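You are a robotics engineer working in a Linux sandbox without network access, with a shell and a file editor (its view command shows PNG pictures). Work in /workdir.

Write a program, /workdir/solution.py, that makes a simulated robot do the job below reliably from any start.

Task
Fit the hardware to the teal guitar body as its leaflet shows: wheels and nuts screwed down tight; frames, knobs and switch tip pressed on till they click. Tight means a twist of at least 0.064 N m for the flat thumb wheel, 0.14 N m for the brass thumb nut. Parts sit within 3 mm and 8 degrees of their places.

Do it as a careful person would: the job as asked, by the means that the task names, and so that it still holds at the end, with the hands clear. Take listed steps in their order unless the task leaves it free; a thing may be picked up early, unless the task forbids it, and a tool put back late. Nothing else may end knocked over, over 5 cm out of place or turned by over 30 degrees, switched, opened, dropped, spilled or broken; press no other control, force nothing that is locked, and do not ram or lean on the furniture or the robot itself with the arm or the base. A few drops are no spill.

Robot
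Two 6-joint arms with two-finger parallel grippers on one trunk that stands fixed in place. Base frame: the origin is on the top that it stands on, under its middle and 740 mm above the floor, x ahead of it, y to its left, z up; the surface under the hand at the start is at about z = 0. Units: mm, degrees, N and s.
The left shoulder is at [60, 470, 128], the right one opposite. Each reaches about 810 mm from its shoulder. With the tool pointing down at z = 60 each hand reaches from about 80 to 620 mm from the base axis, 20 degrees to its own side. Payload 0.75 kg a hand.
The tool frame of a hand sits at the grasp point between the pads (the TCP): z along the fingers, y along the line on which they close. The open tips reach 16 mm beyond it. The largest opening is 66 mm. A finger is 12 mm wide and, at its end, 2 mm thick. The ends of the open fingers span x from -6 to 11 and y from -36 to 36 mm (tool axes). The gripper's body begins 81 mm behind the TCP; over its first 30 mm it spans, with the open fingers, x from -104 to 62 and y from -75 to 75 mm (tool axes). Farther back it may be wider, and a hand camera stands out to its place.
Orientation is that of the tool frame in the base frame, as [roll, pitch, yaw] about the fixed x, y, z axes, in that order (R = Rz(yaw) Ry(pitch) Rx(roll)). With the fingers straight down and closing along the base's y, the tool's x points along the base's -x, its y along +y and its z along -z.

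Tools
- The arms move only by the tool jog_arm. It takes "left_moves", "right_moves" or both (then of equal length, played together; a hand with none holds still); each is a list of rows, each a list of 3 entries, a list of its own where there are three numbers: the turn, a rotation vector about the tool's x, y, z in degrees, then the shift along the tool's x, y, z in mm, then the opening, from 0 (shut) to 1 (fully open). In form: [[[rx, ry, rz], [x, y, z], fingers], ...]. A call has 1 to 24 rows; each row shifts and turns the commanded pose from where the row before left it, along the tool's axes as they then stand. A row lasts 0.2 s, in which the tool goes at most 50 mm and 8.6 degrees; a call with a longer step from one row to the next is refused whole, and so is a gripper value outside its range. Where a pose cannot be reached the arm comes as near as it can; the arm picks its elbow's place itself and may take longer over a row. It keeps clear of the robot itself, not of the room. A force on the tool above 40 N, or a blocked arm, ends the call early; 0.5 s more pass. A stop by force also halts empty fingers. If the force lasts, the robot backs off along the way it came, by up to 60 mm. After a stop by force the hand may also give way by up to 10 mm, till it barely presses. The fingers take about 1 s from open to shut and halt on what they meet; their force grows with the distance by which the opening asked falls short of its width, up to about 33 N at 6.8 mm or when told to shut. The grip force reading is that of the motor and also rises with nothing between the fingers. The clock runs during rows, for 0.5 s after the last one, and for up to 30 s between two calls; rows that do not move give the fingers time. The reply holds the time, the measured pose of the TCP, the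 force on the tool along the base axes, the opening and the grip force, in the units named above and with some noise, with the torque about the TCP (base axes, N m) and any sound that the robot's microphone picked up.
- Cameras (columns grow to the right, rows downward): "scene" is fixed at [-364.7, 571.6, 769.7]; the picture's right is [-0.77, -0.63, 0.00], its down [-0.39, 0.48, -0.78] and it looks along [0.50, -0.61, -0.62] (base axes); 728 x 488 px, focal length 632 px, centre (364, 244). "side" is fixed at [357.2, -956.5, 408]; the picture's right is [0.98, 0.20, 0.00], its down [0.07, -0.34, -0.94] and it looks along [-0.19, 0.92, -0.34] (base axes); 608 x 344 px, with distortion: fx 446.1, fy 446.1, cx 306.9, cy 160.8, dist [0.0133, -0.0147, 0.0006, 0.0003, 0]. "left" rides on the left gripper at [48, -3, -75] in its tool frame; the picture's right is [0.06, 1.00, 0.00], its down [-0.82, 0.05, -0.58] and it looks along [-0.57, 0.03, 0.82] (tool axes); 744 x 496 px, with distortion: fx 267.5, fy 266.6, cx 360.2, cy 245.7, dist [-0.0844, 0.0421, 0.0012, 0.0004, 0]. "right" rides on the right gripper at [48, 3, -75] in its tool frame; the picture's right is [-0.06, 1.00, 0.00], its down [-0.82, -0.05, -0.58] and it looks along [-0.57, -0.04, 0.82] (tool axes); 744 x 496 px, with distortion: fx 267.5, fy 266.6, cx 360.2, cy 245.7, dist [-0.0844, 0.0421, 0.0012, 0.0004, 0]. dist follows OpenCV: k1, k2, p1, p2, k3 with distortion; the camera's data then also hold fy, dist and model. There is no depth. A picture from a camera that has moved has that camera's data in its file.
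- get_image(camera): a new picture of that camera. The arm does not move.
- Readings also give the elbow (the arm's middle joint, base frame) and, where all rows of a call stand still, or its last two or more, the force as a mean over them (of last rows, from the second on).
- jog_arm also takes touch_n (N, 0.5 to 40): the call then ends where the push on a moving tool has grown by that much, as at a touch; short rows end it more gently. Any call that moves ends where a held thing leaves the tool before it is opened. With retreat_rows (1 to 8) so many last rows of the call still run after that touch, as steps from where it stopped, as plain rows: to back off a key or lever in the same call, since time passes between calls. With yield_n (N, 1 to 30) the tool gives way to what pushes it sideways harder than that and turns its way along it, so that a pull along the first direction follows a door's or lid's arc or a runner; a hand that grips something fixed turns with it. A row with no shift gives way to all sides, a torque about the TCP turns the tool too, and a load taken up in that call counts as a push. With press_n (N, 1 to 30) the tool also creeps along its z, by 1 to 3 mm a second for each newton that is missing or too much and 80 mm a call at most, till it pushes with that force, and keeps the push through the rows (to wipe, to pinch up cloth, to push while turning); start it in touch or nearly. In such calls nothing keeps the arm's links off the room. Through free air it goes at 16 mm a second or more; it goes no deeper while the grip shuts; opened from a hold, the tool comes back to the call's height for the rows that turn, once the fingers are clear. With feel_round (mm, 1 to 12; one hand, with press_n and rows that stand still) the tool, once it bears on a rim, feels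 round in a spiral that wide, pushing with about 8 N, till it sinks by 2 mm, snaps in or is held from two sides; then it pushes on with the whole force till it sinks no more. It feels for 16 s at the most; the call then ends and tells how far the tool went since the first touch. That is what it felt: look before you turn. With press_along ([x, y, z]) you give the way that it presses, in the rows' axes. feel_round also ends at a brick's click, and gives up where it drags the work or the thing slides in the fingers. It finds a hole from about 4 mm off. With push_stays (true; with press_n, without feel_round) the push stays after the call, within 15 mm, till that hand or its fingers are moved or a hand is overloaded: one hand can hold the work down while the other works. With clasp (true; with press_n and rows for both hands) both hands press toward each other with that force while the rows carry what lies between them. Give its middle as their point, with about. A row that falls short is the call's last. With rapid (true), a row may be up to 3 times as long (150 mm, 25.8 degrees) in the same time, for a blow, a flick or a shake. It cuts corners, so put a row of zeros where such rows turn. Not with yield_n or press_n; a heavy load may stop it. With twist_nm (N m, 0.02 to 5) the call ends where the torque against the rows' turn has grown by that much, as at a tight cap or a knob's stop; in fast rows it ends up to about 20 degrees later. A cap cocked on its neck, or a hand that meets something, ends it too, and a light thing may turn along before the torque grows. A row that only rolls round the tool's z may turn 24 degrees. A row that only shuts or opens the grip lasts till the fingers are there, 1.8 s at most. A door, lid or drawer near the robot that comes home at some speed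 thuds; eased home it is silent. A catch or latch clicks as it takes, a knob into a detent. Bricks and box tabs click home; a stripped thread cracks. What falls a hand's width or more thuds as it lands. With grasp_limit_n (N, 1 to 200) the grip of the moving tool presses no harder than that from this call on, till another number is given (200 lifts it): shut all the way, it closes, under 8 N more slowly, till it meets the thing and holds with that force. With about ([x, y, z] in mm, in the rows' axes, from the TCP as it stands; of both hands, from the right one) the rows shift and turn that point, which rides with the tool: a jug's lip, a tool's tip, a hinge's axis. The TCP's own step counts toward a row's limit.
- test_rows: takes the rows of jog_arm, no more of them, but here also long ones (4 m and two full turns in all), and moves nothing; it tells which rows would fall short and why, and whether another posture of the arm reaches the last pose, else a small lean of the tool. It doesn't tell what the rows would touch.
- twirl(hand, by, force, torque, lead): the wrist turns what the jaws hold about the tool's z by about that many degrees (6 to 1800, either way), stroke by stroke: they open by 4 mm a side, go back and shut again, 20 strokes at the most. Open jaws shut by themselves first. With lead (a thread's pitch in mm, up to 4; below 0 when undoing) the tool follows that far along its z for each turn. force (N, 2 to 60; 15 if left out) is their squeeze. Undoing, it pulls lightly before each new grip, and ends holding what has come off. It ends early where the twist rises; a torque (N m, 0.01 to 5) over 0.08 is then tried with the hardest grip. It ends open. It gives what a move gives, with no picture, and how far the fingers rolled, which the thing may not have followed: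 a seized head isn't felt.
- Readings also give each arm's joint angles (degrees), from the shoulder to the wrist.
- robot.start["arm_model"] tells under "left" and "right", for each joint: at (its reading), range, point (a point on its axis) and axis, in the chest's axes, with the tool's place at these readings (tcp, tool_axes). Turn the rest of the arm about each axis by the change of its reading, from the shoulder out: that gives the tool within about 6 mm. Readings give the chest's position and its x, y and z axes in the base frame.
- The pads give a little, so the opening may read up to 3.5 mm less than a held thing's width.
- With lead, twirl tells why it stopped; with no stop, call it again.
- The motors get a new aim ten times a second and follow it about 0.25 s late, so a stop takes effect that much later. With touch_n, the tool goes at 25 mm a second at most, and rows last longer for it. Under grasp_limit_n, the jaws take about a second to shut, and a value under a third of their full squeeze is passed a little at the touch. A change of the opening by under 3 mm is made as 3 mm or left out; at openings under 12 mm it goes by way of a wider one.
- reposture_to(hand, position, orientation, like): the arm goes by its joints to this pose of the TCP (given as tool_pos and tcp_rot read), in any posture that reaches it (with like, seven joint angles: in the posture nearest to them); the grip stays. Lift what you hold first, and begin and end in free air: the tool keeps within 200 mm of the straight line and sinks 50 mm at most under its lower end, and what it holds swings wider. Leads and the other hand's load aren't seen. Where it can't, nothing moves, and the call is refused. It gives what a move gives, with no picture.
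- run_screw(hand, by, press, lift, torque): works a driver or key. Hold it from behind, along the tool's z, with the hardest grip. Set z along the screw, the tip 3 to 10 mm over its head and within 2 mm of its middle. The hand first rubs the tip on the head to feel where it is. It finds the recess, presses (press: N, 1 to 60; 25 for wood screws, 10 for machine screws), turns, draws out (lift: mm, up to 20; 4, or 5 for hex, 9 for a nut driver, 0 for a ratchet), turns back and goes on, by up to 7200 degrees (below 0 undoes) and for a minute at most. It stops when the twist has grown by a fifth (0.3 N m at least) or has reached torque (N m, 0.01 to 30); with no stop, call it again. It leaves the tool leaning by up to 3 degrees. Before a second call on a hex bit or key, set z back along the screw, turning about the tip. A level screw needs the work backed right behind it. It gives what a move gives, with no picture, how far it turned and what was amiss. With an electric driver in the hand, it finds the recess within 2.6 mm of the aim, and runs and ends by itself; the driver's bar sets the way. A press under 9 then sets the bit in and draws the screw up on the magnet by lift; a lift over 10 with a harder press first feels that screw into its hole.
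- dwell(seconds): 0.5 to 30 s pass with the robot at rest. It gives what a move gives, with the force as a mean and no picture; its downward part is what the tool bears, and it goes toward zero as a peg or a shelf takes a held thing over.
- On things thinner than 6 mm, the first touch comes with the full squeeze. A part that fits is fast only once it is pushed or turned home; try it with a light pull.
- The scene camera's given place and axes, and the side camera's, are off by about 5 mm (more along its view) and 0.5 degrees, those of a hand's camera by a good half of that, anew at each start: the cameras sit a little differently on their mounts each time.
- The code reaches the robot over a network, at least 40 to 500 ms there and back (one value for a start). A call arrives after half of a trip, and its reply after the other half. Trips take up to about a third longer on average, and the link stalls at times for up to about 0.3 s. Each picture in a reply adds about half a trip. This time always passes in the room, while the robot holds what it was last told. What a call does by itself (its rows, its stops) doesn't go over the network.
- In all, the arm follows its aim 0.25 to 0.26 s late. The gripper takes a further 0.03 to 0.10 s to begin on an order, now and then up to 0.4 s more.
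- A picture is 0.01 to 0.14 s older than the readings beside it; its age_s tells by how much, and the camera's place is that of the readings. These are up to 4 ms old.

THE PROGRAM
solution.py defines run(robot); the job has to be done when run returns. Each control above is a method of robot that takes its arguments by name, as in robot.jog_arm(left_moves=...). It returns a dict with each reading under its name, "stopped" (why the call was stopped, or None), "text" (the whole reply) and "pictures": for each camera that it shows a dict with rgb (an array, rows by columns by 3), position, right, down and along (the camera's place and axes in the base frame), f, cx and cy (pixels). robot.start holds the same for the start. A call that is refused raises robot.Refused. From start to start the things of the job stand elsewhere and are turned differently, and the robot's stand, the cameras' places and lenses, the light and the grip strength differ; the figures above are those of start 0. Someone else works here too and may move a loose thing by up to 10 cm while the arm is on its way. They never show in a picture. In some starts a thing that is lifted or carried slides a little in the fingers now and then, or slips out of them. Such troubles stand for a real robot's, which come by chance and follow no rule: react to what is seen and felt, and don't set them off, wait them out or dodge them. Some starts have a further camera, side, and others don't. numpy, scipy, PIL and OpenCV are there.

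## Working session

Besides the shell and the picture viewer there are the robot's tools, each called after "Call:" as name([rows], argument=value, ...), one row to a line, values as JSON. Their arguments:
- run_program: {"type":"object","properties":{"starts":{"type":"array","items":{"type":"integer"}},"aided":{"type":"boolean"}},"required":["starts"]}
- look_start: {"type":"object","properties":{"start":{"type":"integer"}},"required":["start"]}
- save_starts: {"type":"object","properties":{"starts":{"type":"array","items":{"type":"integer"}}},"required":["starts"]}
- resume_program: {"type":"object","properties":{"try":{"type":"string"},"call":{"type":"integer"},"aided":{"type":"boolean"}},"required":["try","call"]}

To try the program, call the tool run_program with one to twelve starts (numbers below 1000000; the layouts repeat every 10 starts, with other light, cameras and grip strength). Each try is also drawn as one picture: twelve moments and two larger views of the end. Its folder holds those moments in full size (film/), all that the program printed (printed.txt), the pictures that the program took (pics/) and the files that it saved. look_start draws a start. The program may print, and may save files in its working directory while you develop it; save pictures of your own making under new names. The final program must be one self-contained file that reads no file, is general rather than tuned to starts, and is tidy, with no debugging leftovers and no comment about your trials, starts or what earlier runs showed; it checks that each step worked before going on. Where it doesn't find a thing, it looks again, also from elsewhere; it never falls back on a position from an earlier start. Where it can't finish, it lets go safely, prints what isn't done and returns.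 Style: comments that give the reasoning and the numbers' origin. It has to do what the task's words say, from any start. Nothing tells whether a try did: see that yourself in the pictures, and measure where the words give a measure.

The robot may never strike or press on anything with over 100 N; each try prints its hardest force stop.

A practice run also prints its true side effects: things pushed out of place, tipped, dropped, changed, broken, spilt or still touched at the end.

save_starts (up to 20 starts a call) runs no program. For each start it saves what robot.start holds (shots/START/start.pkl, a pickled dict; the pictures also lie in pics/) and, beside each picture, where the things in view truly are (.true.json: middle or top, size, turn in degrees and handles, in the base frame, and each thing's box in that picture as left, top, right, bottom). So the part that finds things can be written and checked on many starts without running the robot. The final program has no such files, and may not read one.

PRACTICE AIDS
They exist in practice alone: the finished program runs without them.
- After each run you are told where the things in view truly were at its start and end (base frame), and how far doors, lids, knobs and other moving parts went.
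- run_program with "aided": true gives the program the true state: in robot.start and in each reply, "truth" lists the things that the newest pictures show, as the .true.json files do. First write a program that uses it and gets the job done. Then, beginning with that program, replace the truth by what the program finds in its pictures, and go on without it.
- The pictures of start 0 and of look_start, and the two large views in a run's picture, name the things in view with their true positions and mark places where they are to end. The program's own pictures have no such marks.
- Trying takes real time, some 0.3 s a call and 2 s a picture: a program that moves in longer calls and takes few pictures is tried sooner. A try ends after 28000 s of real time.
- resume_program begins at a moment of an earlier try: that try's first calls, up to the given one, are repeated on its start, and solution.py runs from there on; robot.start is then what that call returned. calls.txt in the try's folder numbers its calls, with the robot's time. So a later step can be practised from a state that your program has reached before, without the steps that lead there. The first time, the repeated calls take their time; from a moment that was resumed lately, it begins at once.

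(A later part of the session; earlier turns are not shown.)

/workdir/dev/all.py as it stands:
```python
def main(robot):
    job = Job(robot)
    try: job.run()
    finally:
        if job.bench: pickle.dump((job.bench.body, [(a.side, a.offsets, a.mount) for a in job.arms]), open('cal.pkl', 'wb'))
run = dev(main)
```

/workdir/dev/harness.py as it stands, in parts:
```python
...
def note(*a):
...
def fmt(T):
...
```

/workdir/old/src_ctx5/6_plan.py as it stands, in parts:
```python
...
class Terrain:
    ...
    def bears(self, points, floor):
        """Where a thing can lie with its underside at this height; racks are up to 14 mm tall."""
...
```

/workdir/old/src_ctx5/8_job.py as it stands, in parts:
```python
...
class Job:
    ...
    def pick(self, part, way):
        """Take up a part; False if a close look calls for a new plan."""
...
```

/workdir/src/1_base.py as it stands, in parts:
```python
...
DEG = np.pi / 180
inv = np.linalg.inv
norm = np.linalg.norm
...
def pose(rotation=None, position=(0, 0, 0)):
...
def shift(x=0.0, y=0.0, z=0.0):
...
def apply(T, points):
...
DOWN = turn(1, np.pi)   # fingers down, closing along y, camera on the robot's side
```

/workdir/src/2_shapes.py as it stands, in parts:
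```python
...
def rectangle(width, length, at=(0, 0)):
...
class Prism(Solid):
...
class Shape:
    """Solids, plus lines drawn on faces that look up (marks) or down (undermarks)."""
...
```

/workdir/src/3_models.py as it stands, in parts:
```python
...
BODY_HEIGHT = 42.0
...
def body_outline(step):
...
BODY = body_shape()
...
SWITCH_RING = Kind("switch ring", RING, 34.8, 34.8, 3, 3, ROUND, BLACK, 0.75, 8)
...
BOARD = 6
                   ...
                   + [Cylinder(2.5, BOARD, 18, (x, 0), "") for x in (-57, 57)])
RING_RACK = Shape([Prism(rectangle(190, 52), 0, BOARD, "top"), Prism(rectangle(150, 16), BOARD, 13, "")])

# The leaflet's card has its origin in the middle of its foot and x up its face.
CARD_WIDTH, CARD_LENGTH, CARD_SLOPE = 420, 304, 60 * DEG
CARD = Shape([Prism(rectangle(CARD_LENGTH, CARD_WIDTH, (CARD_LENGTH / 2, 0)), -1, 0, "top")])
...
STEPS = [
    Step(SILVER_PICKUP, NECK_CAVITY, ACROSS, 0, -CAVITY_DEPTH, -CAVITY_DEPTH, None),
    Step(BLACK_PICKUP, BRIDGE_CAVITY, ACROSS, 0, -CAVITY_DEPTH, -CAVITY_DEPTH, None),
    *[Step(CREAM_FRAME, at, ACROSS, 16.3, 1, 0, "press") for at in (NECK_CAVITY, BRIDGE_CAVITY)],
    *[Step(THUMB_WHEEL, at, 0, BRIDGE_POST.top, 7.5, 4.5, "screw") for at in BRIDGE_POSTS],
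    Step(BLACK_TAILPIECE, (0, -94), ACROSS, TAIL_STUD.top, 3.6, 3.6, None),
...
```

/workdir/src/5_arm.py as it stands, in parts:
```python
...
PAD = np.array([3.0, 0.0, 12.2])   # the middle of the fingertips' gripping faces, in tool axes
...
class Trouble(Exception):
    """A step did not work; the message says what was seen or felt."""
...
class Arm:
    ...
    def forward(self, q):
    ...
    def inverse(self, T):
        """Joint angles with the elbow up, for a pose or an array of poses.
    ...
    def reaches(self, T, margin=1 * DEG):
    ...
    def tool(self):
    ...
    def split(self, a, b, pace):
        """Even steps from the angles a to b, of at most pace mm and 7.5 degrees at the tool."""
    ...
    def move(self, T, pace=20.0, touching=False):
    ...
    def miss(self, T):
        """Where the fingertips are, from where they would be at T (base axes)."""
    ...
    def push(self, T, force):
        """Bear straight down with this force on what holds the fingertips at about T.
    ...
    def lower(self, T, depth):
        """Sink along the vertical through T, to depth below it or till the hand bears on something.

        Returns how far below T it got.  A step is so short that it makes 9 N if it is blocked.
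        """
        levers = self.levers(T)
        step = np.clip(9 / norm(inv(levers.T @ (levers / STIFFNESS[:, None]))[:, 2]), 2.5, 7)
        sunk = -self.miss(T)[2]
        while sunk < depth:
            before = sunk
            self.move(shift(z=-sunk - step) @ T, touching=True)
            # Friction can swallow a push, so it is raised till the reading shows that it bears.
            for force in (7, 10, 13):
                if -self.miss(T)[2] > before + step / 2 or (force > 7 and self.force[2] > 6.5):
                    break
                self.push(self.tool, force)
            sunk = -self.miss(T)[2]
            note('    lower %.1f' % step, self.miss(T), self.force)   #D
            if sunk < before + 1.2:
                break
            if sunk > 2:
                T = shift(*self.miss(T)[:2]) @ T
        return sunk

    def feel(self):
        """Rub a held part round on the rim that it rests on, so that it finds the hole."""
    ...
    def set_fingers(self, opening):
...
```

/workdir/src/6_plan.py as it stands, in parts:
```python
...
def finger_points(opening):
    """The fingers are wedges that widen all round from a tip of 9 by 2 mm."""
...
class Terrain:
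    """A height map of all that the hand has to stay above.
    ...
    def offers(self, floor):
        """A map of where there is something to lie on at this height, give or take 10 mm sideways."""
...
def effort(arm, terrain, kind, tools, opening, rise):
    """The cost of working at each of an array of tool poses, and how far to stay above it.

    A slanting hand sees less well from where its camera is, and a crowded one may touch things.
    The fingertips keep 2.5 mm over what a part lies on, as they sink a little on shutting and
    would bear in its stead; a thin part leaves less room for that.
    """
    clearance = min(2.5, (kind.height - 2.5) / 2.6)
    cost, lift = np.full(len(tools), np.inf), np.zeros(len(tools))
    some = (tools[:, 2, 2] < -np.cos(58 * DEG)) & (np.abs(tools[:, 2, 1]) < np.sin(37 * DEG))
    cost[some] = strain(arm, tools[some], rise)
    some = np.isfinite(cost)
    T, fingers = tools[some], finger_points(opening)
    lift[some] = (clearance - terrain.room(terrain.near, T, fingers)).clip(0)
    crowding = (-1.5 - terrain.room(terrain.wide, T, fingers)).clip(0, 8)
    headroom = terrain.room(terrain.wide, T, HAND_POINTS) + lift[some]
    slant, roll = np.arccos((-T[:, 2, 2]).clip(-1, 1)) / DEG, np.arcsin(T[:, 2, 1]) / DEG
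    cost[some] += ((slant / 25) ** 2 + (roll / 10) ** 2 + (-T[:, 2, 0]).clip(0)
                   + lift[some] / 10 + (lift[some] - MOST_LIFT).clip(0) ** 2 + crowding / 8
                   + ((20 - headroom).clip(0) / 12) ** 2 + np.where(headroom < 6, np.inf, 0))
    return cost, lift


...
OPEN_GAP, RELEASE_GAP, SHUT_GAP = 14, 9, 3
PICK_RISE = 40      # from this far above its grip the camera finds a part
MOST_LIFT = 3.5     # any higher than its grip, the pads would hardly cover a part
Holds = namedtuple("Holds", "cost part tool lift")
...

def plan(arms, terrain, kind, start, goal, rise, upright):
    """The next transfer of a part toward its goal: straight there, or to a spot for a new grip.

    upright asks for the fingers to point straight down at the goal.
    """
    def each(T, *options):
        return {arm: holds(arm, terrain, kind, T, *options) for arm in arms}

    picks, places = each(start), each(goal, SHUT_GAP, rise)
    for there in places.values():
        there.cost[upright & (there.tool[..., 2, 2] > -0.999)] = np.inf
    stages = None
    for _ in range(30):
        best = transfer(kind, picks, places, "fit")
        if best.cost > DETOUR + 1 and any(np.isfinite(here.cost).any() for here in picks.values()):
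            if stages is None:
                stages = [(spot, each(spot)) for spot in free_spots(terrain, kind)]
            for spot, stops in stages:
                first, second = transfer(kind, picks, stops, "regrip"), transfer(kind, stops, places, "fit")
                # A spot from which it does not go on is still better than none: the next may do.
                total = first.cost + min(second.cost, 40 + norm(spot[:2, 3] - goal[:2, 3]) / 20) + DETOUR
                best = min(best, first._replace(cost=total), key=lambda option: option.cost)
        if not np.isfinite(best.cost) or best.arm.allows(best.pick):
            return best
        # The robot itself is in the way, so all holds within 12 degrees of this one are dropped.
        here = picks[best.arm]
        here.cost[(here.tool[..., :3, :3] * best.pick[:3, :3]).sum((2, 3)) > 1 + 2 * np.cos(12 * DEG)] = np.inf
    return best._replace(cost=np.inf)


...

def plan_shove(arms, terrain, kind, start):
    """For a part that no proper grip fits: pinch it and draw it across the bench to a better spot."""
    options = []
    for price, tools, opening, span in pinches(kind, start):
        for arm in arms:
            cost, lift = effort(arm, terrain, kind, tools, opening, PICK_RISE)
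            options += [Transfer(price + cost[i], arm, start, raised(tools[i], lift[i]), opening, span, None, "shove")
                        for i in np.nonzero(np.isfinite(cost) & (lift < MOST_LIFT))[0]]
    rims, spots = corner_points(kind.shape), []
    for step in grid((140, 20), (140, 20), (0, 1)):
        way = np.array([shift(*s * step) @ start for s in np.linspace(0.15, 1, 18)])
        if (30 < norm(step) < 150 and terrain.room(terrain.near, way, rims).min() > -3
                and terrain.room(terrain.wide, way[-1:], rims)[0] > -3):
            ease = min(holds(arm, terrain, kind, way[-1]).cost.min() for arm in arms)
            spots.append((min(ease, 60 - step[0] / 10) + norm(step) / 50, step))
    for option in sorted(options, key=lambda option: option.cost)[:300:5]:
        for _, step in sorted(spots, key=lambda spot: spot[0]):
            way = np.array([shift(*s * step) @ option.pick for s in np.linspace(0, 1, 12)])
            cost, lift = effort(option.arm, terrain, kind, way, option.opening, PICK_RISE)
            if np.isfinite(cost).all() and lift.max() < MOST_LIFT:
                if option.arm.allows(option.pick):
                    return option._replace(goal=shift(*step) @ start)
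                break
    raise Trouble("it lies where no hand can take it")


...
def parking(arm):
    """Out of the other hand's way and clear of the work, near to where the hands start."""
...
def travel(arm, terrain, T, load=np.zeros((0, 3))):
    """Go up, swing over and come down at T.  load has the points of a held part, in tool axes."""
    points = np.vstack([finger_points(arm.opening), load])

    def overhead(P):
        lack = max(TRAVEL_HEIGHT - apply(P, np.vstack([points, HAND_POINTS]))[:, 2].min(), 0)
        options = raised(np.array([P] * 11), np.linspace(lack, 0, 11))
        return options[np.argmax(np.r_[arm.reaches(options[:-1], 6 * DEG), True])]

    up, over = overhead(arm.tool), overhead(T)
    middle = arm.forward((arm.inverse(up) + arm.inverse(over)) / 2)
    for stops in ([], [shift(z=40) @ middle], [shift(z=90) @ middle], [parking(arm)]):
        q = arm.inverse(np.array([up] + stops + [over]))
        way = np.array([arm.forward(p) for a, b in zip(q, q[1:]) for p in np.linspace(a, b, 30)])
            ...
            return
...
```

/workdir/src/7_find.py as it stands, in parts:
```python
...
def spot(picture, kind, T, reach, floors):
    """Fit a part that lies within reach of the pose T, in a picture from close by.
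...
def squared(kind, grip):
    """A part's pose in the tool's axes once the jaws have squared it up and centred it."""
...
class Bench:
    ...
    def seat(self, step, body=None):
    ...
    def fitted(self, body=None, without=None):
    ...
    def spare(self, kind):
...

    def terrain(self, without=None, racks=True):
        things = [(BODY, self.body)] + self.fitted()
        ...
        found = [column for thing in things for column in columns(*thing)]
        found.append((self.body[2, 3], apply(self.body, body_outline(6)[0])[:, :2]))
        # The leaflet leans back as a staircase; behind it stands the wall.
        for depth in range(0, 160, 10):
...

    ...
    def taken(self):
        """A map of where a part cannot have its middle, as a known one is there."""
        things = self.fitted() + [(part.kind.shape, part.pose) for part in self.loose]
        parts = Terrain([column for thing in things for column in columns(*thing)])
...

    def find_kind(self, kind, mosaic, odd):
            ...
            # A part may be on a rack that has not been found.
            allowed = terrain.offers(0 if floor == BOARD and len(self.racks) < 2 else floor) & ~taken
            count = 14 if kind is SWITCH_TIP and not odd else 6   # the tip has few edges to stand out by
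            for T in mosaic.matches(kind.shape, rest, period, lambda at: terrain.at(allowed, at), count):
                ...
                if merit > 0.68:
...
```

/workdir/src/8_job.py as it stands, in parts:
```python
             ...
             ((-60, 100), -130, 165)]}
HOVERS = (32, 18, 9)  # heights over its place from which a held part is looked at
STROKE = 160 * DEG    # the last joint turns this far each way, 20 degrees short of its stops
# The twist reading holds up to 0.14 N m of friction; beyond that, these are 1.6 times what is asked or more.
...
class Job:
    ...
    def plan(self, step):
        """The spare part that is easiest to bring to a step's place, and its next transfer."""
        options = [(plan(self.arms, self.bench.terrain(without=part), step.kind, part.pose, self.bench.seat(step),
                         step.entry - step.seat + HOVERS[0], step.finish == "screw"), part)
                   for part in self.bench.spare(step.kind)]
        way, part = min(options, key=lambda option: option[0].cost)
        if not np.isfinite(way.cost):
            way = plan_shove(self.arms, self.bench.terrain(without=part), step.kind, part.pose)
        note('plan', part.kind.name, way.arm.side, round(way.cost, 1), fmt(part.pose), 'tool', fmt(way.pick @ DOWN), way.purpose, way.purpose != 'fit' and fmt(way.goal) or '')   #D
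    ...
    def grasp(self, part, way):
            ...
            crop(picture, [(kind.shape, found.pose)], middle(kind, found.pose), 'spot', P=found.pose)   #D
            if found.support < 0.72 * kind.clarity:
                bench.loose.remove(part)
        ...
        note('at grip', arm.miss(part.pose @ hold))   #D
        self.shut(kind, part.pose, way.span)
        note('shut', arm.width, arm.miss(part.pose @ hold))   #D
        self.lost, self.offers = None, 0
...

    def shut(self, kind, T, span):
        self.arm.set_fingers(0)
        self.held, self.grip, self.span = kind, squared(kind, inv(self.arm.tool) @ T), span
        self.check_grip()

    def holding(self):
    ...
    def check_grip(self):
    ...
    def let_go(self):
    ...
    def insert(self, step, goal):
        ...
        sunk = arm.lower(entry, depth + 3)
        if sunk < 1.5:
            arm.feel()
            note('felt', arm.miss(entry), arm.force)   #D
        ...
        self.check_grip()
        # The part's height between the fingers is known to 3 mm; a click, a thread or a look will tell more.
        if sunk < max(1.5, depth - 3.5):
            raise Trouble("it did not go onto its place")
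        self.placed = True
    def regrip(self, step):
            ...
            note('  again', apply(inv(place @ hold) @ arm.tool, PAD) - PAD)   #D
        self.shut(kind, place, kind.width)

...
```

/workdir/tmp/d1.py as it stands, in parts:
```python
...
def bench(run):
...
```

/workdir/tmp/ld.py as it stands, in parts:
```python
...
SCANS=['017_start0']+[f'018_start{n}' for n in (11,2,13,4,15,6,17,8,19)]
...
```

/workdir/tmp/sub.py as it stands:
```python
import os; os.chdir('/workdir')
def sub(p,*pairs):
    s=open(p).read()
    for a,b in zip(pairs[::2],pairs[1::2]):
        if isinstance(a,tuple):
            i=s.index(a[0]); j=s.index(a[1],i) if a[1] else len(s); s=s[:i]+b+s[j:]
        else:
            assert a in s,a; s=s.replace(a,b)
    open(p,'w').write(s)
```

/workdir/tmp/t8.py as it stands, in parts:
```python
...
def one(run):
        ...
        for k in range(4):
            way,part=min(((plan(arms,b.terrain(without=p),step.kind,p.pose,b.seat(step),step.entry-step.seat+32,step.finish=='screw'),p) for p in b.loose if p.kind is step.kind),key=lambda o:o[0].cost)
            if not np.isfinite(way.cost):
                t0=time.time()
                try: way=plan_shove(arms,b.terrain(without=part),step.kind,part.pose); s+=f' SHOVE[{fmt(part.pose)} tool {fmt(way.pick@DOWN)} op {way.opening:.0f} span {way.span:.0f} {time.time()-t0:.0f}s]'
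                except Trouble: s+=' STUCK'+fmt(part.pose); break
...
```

```bash
cd /workdir && cat > tmp/e1.py <<'E'
exec(open('tmp/sub.py').read())
sub('src/3_models.py',
'''RING_RACK = Shape([Prism(rectangle(190, 52), 0, BOARD, "top"), Prism(rectangle(150, 16), BOARD, 13, "")])
''','''# The ring lies on two ribs whose corners reach its rim.  Jaws that caught them would lift the
# whole rack, so they are drawn 6 mm taller than they are, to keep the fingers off.
RING_RACK = Shape([Prism(rectangle(190, 52), 0, BOARD, "top"), Prism(rectangle(100, 16), BOARD, 13, "")]
                  + [Prism(rectangle(28, 18, (x, 0)), BOARD, 20, "") for x in (-65.5, 65.5)])
''')
sub('src/5_arm.py',
('''        sunk = -self.miss(T)[2]
        while sunk < depth:''','''            note('    lower'''),
'''        sunk = -self.miss(T)[2]
        while sunk < depth:
            before = sunk
            # Friction can swallow a step or a push, so they grow till the reading shows that the
            # hand bears.  Only then is it a push, which in free air would swing the hand aside.
            for steps in (1, 1.7, 2.4):
                self.move(shift(z=-before - steps * step) @ T, touching=True)
                if -self.miss(T)[2] > before + step / 2 or self.force[2] > 5:
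                    break
            for force in (7, 10, 13):
                if -self.miss(T)[2] > before + step / 2 or (force > 7 and self.force[2] > 6.5):
                    break
                self.push(self.tool, force)
            sunk = -self.miss(T)[2]
''',
'''            if sunk < before + 1.2:
                break
''','''            if sunk < before + 1.2 or norm(self.miss(T)[:2]) > 4:   # it rests, or it slides off something
                break
''')
sub('src/6_plan.py',
'''    T, fingers = tools[some], finger_points(opening)
''','''    T, fingers = tools[some], np.vstack([finger_points(opening), finger_points(min(opening, kind.width))])
''',
'''arm.reaches(options[:-1], 6 * DEG), True])]''','''arm.reaches(options[:-1], margin), True])]''',
'''    points = np.vstack([finger_points(arm.opening), load])

''','''    points = np.vstack([finger_points(arm.opening), load])
    margin = np.array([0, 2, 6, 2, 4, 0]) * DEG

''',
('''    middle = arm.forward((arm.inverse(up)''','''        q = arm.inverse(np.array([up] + stops'''),
'''    first, last, park = arm.inverse(np.array([up, over, parking(arm)]))
    midway = arm.forward((first + last) / 2)
    # Near the leaflet there may be no room for the hand to roll; at its parking place there is.
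    aside = [arm.forward(np.r_[park[:5], q[5]]) for q in (first, last)]
    for stops in ([], [shift(z=40) @ midway], [shift(z=90) @ midway], [parking(arm)], aside):
''')
sub('src/7_find.py',
'''        found.append((self.body[2, 3], apply(self.body, body_outline(6)[0])[:, :2]))
''','''        found.append(self.slab())
''',
'''    def terrain(self, without=None''','''    def slab(self):
        return BODY_HEIGHT, apply(self.body, body_outline(6)[0])[:, :2]

    def terrain(self, without=None''',
'''        """A map of where a part cannot have its middle, as a known one is there."""
        things = self.fitted() +''','''        """A map of where a part cannot have its middle, as a post or a known part is there."""
        things = [(BODY, self.body)] + self.fitted() +''',
'''            allowed = terrain.offers(0 if floor == BOARD and len(self.racks) < 2 else floor) & ~taken
''','''            ground = Terrain([self.slab()]) if floor == BODY_HEIGHT else terrain
            allowed = ground.offers(0 if floor == BOARD and len(self.racks) < 2 else floor) & ~taken
''')
sub('src/8_job.py',
'found.support < 0.72 * kind.clarity:','found.support < 0.55 * kind.clarity:',
'''        self.shut(kind, part.pose, way.span)
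''','''        self.shut(kind, part.pose, way.span, way.opening if way.purpose == "shove" else way.span + 3)
''',
'''    def shut(self, kind, T, span):
        self.arm.set_fingers(0)
        self.held, self.grip, self.span = kind, squared(kind, inv(self.arm.tool) @ T), span
        self.check_grip()
''','''    def shut(self, kind, T, span, widest):
        self.arm.set_fingers(0)
        self.held, self.grip, self.span = kind, squared(kind, inv(self.arm.tool) @ T), span
        self.check_grip()
        if self.arm.width > widest:
            self.let_go()
            raise Trouble("the fingers have caught something else")
''',
'self.shut(kind, place, kind.width)','self.shut(kind, place, kind.width, kind.width + 3)',
'''        if sunk < 1.5:
            arm.feel()''','''        # The part's height between the fingers is known to 3 mm, which is all that a nut sinks.
        needed = depth - 3.5
        if sunk < min(needed, 3.5) or (sunk < 1.5 and self.offers > 1):
            arm.feel()''',
'''        # The part's height between the fingers is known to 3 mm; a click, a thread or a look will tell more.
        if sunk < max(1.5, depth - 3.5):
''','''        if sunk < needed:
''')
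E
python3 tmp/e1.py; ./mk.sh dev/all.py; time python3 tmp/t8.py | sed 's/SHOVE\[[^]]*\]/SHOVE/g'; cat > tmp/d5.py <<'E'
exec(open('tmp/d1.py').read().split("if __name__")[0])
for run in SCANS:
    b,arms=bench(run); s=''
    for step in STEPS[10:12]:
        p=b.spare(step.kind)[0]; w=plan(arms,b.terrain(without=p),step.kind,p.pose,b.seat(step),40,False)
        s+=f' {w.cost:.1f} '+fmt(inv(b.racks[RING_RACK])@w.pick@shift(*PAD)@DOWN)
    print(s)
E
python3 tmp/d5.py
```

```text
2231 solution.py
start0: SPpl2(24,25) BPpl2(20,20) PFel1 PFel3(20,20) TWlr1 TWlr1 Ter2 Ber0 TNtr0 TNtr1 SRgl1 Pdl0 STpr12>[440,-420L]r8(40,50) BKbr1 BKbr1 GKbr1 GKbr1 8s
start11: SPpl0 BPpl2(20,20) PFel1 PFel4(20,20) TWlr1 TWlr1 Ter0 Be SHOVEr4(25,25)>[179,-1]l7(20,20)>[150,60]r1 TNtr4>[510,-420]r0 TNtr5(20,20)>[270,-300]r0 SRgl1 Pdl0 STpr12>[510,-290L]r8(40,50) BKbr1 BKbr1 GKbr1 GKbr3(25,25) 27s
start2: SPpl0 BPpl2(20,20) PFel1 PFer5(25,25) TWlr1 TWlr1 Ter0 Ber3(25,25) TNtr0 TNtr1 SRgl1 Pdl0 STpr9(45,45) BKbr1 BKbr1 GKbr1 GKbr1 4s
start13: SPpl0 BPpl3(20,20) PFel1 PFel4(21,20) TWlr1 TWlr1 Ter0 Ber5(30,30) TNtr1 TNtr1 SRgl1 Pdl0 STp SHOVEr1>[279,-394L]r9(45,45) BKbr5(35,35) BKbr6(35,35) GKbr1 GKbr1 7s
start4: SPpl0 BPpl2(20,20) PFel1 PFel3(20,20) TWlr1 TWlr1 Ter0 Ber0 TNtr0 TNtr1 SRgl1 Pdl0 STpr10(45,45) BKbr1 BKbr1 GKbr1 GKbr3(20,20) 5s
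start15: SPpl0 BPpl2(20,20) PFel1 PFel4(20,20) TWlr1 TWlr1 Ter0 Be SHOVEr2(20,20)>[150,-201]r0 TNtr4(32,0) TNtr6>[510,-360]r0 SRgl1 Pdl1 STpr13(20,20)>[515,-351L]r8(40,50) BKbr1 BKbr1 GKbr1 GKbr1 19s
start6: SPpl0 BPpl4(20,20) PFel3(20,20) PFer8(35,35) TWlr2 TWlr2 Ter0 Be SHOVEr6(30,30)>[129,-189]r1 TNtr0 TNtr4>[510,-360]r0 SRgl1 Pdl0 STpr12>[519,-365L]r8(40,50) BKbr1 BKbr4(30,30) GKbr1 GKbr1 18s
start17: SPpl0 BPp SHOVEl9(55,55)>[107,265]l2(20,20) PFel1 PFel3 TWlr1 TWlr1 Ter0 Ber0 TNtr1 TNtr5>[330,-420]r0 SRgl1 Pdl0 STpr12>[505,-351L]r8(40,50) BKbr1 BKbr1 GKbr1 GKbr1 17s
start8: SPpl6(35,35) BPp SHOVEl2>[138,278]l2(20,20) PFel1 PFel3(20,20) TWlr1 TWlr1 Ter0 Ber1 TNtr0 TNtr1 SRgl1 Pdl1 STpr20(45,45)>[441,-415L]r8(40,50) BKbr1 BKbr3(20,20) GKbr2 GKbr7(40,40) 11s
start19: SPp SHOVEl3(35,35)>[121,273]l0 BPpl4(30,30) PFel1 PFel3(20,20) TWlr1 TWlr1 Ter1 Ber0 TNtr0 TNtr0 SRgl1 Pdl0 STp STUCK(97.8 -368.6 6.2|90.0 0.0 91.3) BKbr1 BKbr1 GKbr1 GKbr1 1s
 0.9 (-65.5 -0.3 19.2|-0.0 -0.1 -149.4) 0.2 (39.4 -1.3 16.2|-0.2 -0.2 0.2)
 0.9 (-65.6 0.0 19.0|0.0 -0.0 -150.8) 0.0 (39.5 -1.0 15.9|0.1 0.1 180.0)
 0.9 (-65.5 -0.3 18.7|0.0 -0.0 -167.6) 0.0 (39.3 -1.4 16.4|0.7 0.3 -179.7)
 0.7 (-65.6 -0.8 17.3|0.0 -0.1 -162.3) 0.2 (40.6 -1.4 17.4|0.3 0.7 -179.9)
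 1.0 (-66.2 -0.5 18.8|0.0 0.0 -154.3) 0.2 (38.2 -2.7 14.9|-0.3 -0.5 179.3)
 0.9 (-64.7 -0.1 18.9|0.0 -0.0 -151.6) 0.6 (39.8 -1.1 15.5|-0.0 0.0 0.0)
 0.9 (-65.2 -0.3 18.9|0.0 -0.0 -154.0) 0.1 (40.0 -1.2 16.0|0.0 0.2 180.0)
 1.0 (-65.8 -0.5 18.9|-0.0 0.0 -144.8) 0.0 (39.2 0.5 16.0|0.5 0.0 180.0)
 0.9 (-66.1 -0.2 18.8|-0.0 -0.0 153.3) 0.6 (39.2 -1.5 15.7|-0.1 0.1 0.1)
 1.2 (-65.8 -0.4 19.1|-0.0 -0.0 -24.1) 0.2 (40.3 -1.9 15.8|-0.2 -0.0 -0.1)
real	1m10.724s
user	1m56.323s
sys	0m0.661s
```

```bash
cd /workdir && cat > tmp/e1.py <<'E'
exec(open('tmp/sub.py').read())
sub('src/3_models.py',
('# The ring lies on two ribs','\n# The leaflet\'s card'),'''RING_RACK = Shape([Prism(rectangle(190, 52), 0, BOARD, "top"), Prism(rectangle(158, 16), BOARD, 13, "")])
''')
sub('src/6_plan.py',
'np.vstack([finger_points(opening), finger_points(min(opening, kind.width))])','finger_points(opening)',
('def plan(arms','    def each('),'''def plan(arms, bench, part, step):
    """The next transfer of a part toward a step's place: straight there, or to a spot for a new grip."""
    kind, terrain, goal = part.kind, bench.terrain(without=part), bench.seat(step)

''',
('    picks, places = each(start)','    stages = None'),'''    picks, places = each(part.pose), each(goal, SHUT_GAP, step.entry - step.seat + HOVERS[0])
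    for arm in arms:
        if step.finish == "screw":   # the hand has to turn about the thread's axis
            places[arm].cost[places[arm].tool[..., 2, 2] > -0.999] = np.inf
        if kind is SWITCH_RING and RING_RACK in bench.racks and part.pose[2, 3] > BOARD + 4:
            # The ribs under the ring reach its rim, and jaws that caught them would lift the whole
            # rack.  They leave the most room for jaws that close across the rack.
            picks[arm].cost[:] += 30 * (picks[arm].tool[..., :3, 1] @ bench.racks[RING_RACK][:3, 0]) ** 2
''',
('def plan_shove(','    options = []'),'''def plan_shove(arms, bench, part):
    """For a part that no proper grip fits: pinch it and draw it across the bench to a better spot."""
    kind, terrain, start = part.kind, bench.terrain(without=part), part.pose
''',
'''MOST_LIFT = 3.5 ''','''HOVERS = (32, 18, 9)   # from these heights over its place the camera guides a held part
MOST_LIFT = 3.5 ''')
sub('src/8_job.py',
'HOVERS = (32, 18, 9)  # heights over its place from which a held part is looked at\n','',
('        options = [(plan(self.arms','        way, part = min('),'''        options = [(plan(self.arms, self.bench, part, step), part) for part in self.bench.spare(step.kind)]
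''',
'plan_shove(self.arms, self.bench.terrain(without=part), step.kind, part.pose)','plan_shove(self.arms, self.bench, part)')
sub('tmp/t8.py',"plan(arms,b.terrain(without=p),step.kind,p.pose,b.seat(step),step.entry-step.seat+32,step.finish=='screw')","plan(arms,b,p,step)",'plan_shove(arms,b.terrain(without=part),step.kind,part.pose)','plan_shove(arms,b,part)')
sub('tmp/d5.py',"plan(arms,b.terrain(without=p),step.kind,p.pose,b.seat(step),40,False)","plan(arms,b,p,step)")
E
python3 tmp/e1.py; ./mk.sh dev/all.py; python3 tmp/d5.py | cut -c1-50; python3 tmp/t8.py | grep -c STUCK
```

```text
2231 solution.py
 0.3 (-65.5 -0.3 19.2|0.0 -0.1 -179.4) 0.0 (39.4 -
 0.2 (-65.6 0.0 19.0|0.0 -0.0 179.2) 0.0 (39.5 -1.
 0.6 (-65.5 -0.3 19.1|0.0 -5.0 177.4) 0.0 (39.3 -1
 0.1 (-65.6 -0.8 17.3|0.0 -0.1 -177.3) 0.0 (40.6 -
 0.4 (-66.2 -0.5 18.8|0.0 -0.0 -4.3) 0.1 (38.2 -2.
 0.3 (-64.7 -0.1 18.9|0.0 -0.0 178.4) 0.0 (39.8 -1
 0.4 (-65.2 -0.3 18.9|0.0 -0.0 176.0) 0.1 (40.0 -1
 0.5 (-65.8 -0.5 18.9|-0.0 0.0 -174.8) 0.0 (39.2 0
 0.5 (-66.1 -0.2 18.8|0.0 0.0 3.3) 0.0 (39.2 -1.5 
 2.1 (-65.8 -0.4 20.2|0.0 -15.0 -174.1) 0.1 (40.3 
0
```

Call:
run_program(starts=[20,21,22,23,25,26,27,28,29], aided=true)

```text
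start 20: the simulator could not run this start; take another

start 21: the program ran to its end; ended at 1546 s after 1050 calls; force stops 0; side effects: none; picture: runs/022_start21/film.png
truly, at the start (base frame, mm): silver pickup middle [317.0, 229.0, 17.0], turned -28.0 degrees; black pickup middle [203.0, 268.0, 17.0], turned -9.0 degrees; silver bridge middle [135.0, -21.0, 7.0], turned 168.0 degrees; black tailpiece middle [255.0, -274.0, 6.0], turned -74.0 degrees; black switch ring middle [450.0, 240.0, 16.0], turned -90.0 degrees; white pickguard middle [449.0, 345.0, 16.0], turned -90.0 degrees; cream pickup frame middle [558.0, 315.0, 5.0], turned 170.0 degrees; cream pickup frame middle [294.0, 336.0, 5.0], turned -142.0 degrees; flat thumb wheel middle [355.0, -311.0, 15.0], turned -92.0 degrees; brass thumb nut middle [544.0, -247.0, 6.0], turned -36.0 degrees; flat thumb wheel middle [410.0, -313.0, 15.0], turned -92.0 degrees; brass thumb nut middle [72.0, -254.0, 6.0], turned 99.0 degrees; gold guitar knob middle [604.0, -350.0, 8.0], turned -155.0 degrees; gold guitar knob middle [47.0, -192.0, 8.0], turned -124.0 degrees; black guitar knob middle [133.0, -267.0, 8.0], turned -155.0 degrees; black guitar knob middle [521.0, -364.0, 8.0], turned -93.0 degrees
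truly, at the end (base frame, mm): silver pickup middle [337.0, 24.0, 41.0], turned 89.0 degrees; black pickup middle [336.0, -62.0, 41.0], turned -90.0 degrees; silver bridge middle [335.0, -108.0, 59.0], turned -91.0 degrees; black tailpiece middle [335.0, -157.0, 51.0], turned 89.0 degrees; black switch ring middle [428.0, 93.0, 44.0], turned -44.0 degrees; white pickguard middle [262.0, 40.0, 51.0], turned -91.0 degrees; cream pickup frame middle [336.0, -62.0, 47.0], turned -88.0 degrees; cream pickup frame middle [338.0, 24.0, 47.0], turned -91.0 degrees; flat thumb wheel middle [373.0, -108.0, 49.0], turned -68.0 degrees; brass thumb nut middle [376.0, -156.0, 63.0], turned 94.0 degrees; flat thumb wheel middle [299.0, -107.0, 49.0], turned -69.0 degrees; brass thumb nut middle [294.0, -155.0, 63.0], turned -44.0 degrees; gold guitar knob middle [246.0, -50.0, 52.0], turned 114.0 degrees; gold guitar knob middle [226.0, -96.0, 52.0], turned -48.0 degrees; black guitar knob middle [252.0, -191.0, 52.0], turned -171.0 degrees; black guitar knob middle [228.0, -145.0, 52.0], turned -33.0 degrees

start 22: the program ran to its end; ended at 2292 s after 1301 calls; force stops 0; side effects: none; picture: runs/022_start22/film.png
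truly, at the start (base frame, mm): silver pickup middle [120.0, 267.0, 17.0], turned -97.0 degrees; black pickup middle [390.0, 264.0, 17.0], turned 2.0 degrees; silver bridge middle [71.0, -316.0, 7.0], turned -71.0 degrees; black tailpiece middle [250.0, -329.0, 6.0], turned -86.0 degrees; black switch ring middle [496.0, 251.0, 16.0], turned -88.0 degrees; white pickguard middle [489.0, 356.0, 16.0], turned -88.0 degrees; cream pickup frame middle [109.0, -3.0, 5.0], turned -113.0 degrees; cream pickup frame middle [276.0, 237.0, 5.0], turned -67.0 degrees; flat thumb wheel middle [365.0, -305.0, 15.0], turned -90.0 degrees; brass thumb nut middle [328.0, -373.0, 6.0], turned 16.0 degrees; flat thumb wheel middle [420.0, -305.0, 15.0], turned -90.0 degrees; brass thumb nut middle [180.0, -263.0, 6.0], turned -74.0 degrees; gold guitar knob middle [521.0, -454.0, 8.0], turned 127.0 degrees; gold guitar knob middle [136.0, -186.0, 8.0], turned -154.0 degrees; black guitar knob middle [545.0, -348.0, 8.0], turned 35.0 degrees; black guitar knob middle [183.0, -383.0, 8.0], turned 148.0 degrees
truly, at the end (base frame, mm): silver pickup middle [339.0, 27.0, 41.0], turned -90.0 degrees; black pickup middle [338.0, -59.0, 41.0], turned -92.0 degrees; silver bridge middle [339.0, -105.0, 59.0], turned -90.0 degrees; black tailpiece middle [338.0, -153.0, 51.0], turned -91.0 degrees; black switch ring middle [430.0, 97.0, 44.0], turned -79.0 degrees; white pickguard middle [264.0, 42.0, 51.0], turned -91.0 degrees; cream pickup frame middle [339.0, -59.0, 47.0], turned 87.0 degrees; cream pickup frame middle [339.0, 27.0, 47.0], turned -90.0 degrees; flat thumb wheel middle [375.0, -105.0, 49.0], turned -68.0 degrees; brass thumb nut middle [379.0, -153.0, 63.0], turned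 48.0 degrees; flat thumb wheel middle [301.0, -105.0, 49.0], turned -52.0 degrees; brass thumb nut middle [297.0, -153.0, 63.0], turned -93.0 degrees; gold guitar knob middle [249.0, -48.0, 52.0], turned -144.0 degrees; gold guitar knob middle [228.0, -94.0, 52.0], turned -79.0 degrees; black guitar knob middle [231.0, -143.0, 52.0], turned 156.0 degrees; black guitar knob middle [255.0, -188.0, 52.0], turned -168.0 degrees

start 23: the simulator could not run this start; take another

start 25: the program ran to its end; ended at 1714 s after 1047 calls; force stops 0; side effects: none; picture: runs/022_start25/film.png
truly, at the start (base frame, mm): silver pickup middle [330.0, 239.0, 17.0], turned -125.0 degrees; black pickup middle [316.0, 393.0, 17.0], turned -52.0 degrees; silver bridge middle [131.0, -138.0, 7.0], turned 157.0 degrees; black tailpiece middle [515.0, -398.0, 6.0], turned 144.0 degrees; black switch ring middle [438.0, 228.0, 16.0], turned -88.0 degrees; white pickguard middle [433.0, 333.0, 16.0], turned -88.0 degrees; cream pickup frame middle [585.0, 360.0, 5.0], turned -134.0 degrees; cream pickup frame middle [147.0, 273.0, 5.0], turned 6.0 degrees; flat thumb wheel middle [365.0, -305.0, 15.0], turned -90.0 degrees; brass thumb nut middle [333.0, -441.0, 10.0], turned 66.0 degrees; flat thumb wheel middle [420.0, -305.0, 15.0], turned -90.0 degrees; brass thumb nut middle [523.0, -179.0, 6.0], turned -91.0 degrees; gold guitar knob middle [221.0, -373.0, 8.0], turned 99.0 degrees; gold guitar knob middle [154.0, -292.0, 8.0], turned 107.0 degrees; black guitar knob middle [213.0, -268.0, 8.0], turned -172.0 degrees; black guitar knob middle [261.0, -317.0, 8.0], turned 140.0 degrees
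truly, at the end (base frame, mm): silver pickup middle [340.0, 27.0, 41.0], turned -90.0 degrees; black pickup middle [339.0, -59.0, 41.0], turned -89.0 degrees; silver bridge middle [338.0, -106.0, 59.0], turned 90.0 degrees; black tailpiece middle [338.0, -154.0, 51.0], turned 90.0 degrees; black switch ring middle [430.0, 96.0, 44.0], turned -43.0 degrees; white pickguard middle [264.0, 41.0, 51.0], turned -91.0 degrees; cream pickup frame middle [339.0, -59.0, 47.0], turned -90.0 degrees; cream pickup frame middle [339.0, 27.0, 47.0], turned 89.0 degrees; flat thumb wheel middle [376.0, -105.0, 49.0], turned -69.0 degrees; brass thumb nut middle [298.0, -153.0, 63.0], turned 113.0 degrees; flat thumb wheel middle [302.0, -105.0, 49.0], turned -49.0 degrees; brass thumb nut middle [380.0, -153.0, 63.0], turned 68.0 degrees; gold guitar knob middle [229.0, -95.0, 52.0], turned 174.0 degrees; gold guitar knob middle [249.0, -49.0, 52.0], turned 107.0 degrees; black guitar knob middle [232.0, -144.0, 52.0], turned -113.0 degrees; black guitar knob middle [255.0, -189.0, 52.0], turned 169.0 degrees

start 26: the program ran to its end; ended at 1710 s after 1049 calls; force stops 0; side effects: none; picture: runs/022_start26/film.png
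truly, at the start (base frame, mm): silver pickup middle [227.0, 369.0, 17.0], turned 91.0 degrees; black pickup middle [566.0, 329.0, 17.0], turned 13.0 degrees; silver bridge middle [89.0, -123.0, 7.0], turned 156.0 degrees; black tailpiece middle [322.0, -268.0, 6.0], turned -101.0 degrees; black switch ring middle [367.0, 238.0, 16.0], turned -116.0 degrees; white pickguard middle [411.0, 333.0, 16.0], turned -116.0 degrees; cream pickup frame middle [113.0, 111.0, 5.0], turned -130.0 degrees; cream pickup frame middle [69.0, 235.0, 5.0], turned -50.0 degrees; flat thumb wheel middle [362.0, -347.0, 15.0], turned -82.0 degrees; brass thumb nut middle [516.0, -291.0, 6.0], turned -20.0 degrees; flat thumb wheel middle [416.0, -339.0, 15.0], turned -82.0 degrees; brass thumb nut middle [556.0, -419.0, 6.0], turned -85.0 degrees; gold guitar knob middle [155.0, -223.0, 8.0], turned -96.0 degrees; gold guitar knob middle [285.0, -445.0, 8.0], turned -165.0 degrees; black guitar knob middle [27.0, -316.0, 8.0], turned 139.0 degrees; black guitar knob middle [267.0, -354.0, 8.0], turned -40.0 degrees
truly, at the end (base frame, mm): silver pickup middle [337.0, 24.0, 41.0], turned 90.0 degrees; black pickup middle [335.0, -62.0, 41.0], turned 88.0 degrees; silver bridge middle [334.0, -109.0, 59.0], turned 89.0 degrees; black tailpiece middle [334.0, -157.0, 51.0], turned -91.0 degrees; black switch ring middle [428.0, 93.0, 44.0], turned -39.0 degrees; white pickguard middle [261.0, 39.0, 51.0], turned -91.0 degrees; cream pickup frame middle [336.0, -62.0, 47.0], turned 88.0 degrees; cream pickup frame middle [337.0, 24.0, 47.0], turned 90.0 degrees; flat thumb wheel middle [372.0, -109.0, 49.0], turned -68.0 degrees; brass thumb nut middle [375.0, -157.0, 63.0], turned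 110.0 degrees; flat thumb wheel middle [298.0, -108.0, 49.0], turned -40.0 degrees; brass thumb nut middle [293.0, -156.0, 63.0], turned -89.0 degrees; gold guitar knob middle [246.0, -51.0, 52.0], turned -63.0 degrees; gold guitar knob middle [225.0, -97.0, 52.0], turned -134.0 degrees; black guitar knob middle [251.0, -191.0, 52.0], turned 168.0 degrees; black guitar knob middle [228.0, -146.0, 52.0], turned 3.0 degrees

start 27: the simulator could not run this start; take another

start 28: the program ran to its end; ended at 1566 s after 1011 calls; force stops 0; side effects: none; picture: runs/022_start28/film.png
truly, at the start (base frame, mm): silver pickup middle [96.0, 89.0, 17.0], turned -127.0 degrees; black pickup middle [95.0, 297.0, 17.0], turned -166.0 degrees; silver bridge middle [249.0, -443.0, 7.0], turned 172.0 degrees; black tailpiece middle [247.0, -293.0, 6.0], turned 143.0 degrees; black switch ring middle [516.0, 269.0, 16.0], turned -63.0 degrees; white pickguard middle [467.0, 361.0, 16.0], turned -63.0 degrees; cream pickup frame middle [262.0, 274.0, 5.0], turned -91.0 degrees; cream pickup frame middle [375.0, 327.0, 5.0], turned 6.0 degrees; flat thumb wheel middle [332.0, -317.0, 15.0], turned -87.0 degrees; brass thumb nut middle [519.0, -317.0, 6.0], turned 167.0 degrees; flat thumb wheel middle [387.0, -314.0, 15.0], turned -87.0 degrees; brass thumb nut middle [384.0, -447.0, 12.0], turned -165.0 degrees; gold guitar knob middle [27.0, -160.0, 8.0], turned 134.0 degrees; gold guitar knob middle [124.0, -153.0, 8.0], turned -51.0 degrees; black guitar knob middle [172.0, -267.0, 8.0], turned -52.0 degrees; black guitar knob middle [63.0, -291.0, 8.0], turned 115.0 degrees
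truly, at the end (base frame, mm): silver pickup middle [337.0, 25.0, 41.0], turned 90.0 degrees; black pickup middle [337.0, -61.0, 41.0], turned 91.0 degrees; silver bridge middle [336.0, -108.0, 59.0], turned 90.0 degrees; black tailpiece middle [335.0, -156.0, 51.0], turned 89.0 degrees; black switch ring middle [428.0, 94.0, 44.0], turned 131.0 degrees; white pickguard middle [262.0, 39.0, 51.0], turned -91.0 degrees; cream pickup frame middle [337.0, 24.0, 47.0], turned -90.0 degrees; cream pickup frame middle [337.0, -62.0, 47.0], turned -89.0 degrees; flat thumb wheel middle [299.0, -107.0, 49.0], turned -53.0 degrees; brass thumb nut middle [295.0, -155.0, 63.0], turned 109.0 degrees; flat thumb wheel middle [373.0, -108.0, 49.0], turned -67.0 degrees; brass thumb nut middle [377.0, -156.0, 63.0], turned -153.0 degrees; gold guitar knob middle [226.0, -97.0, 52.0], turned 105.0 degrees; gold guitar knob middle [247.0, -51.0, 52.0], turned 81.0 degrees; black guitar knob middle [229.0, -146.0, 52.0], turned -38.0 degrees; black guitar knob middle [253.0, -191.0, 52.0], turned 158.0 degrees

start 29: the simulator could not run this start; take another
```

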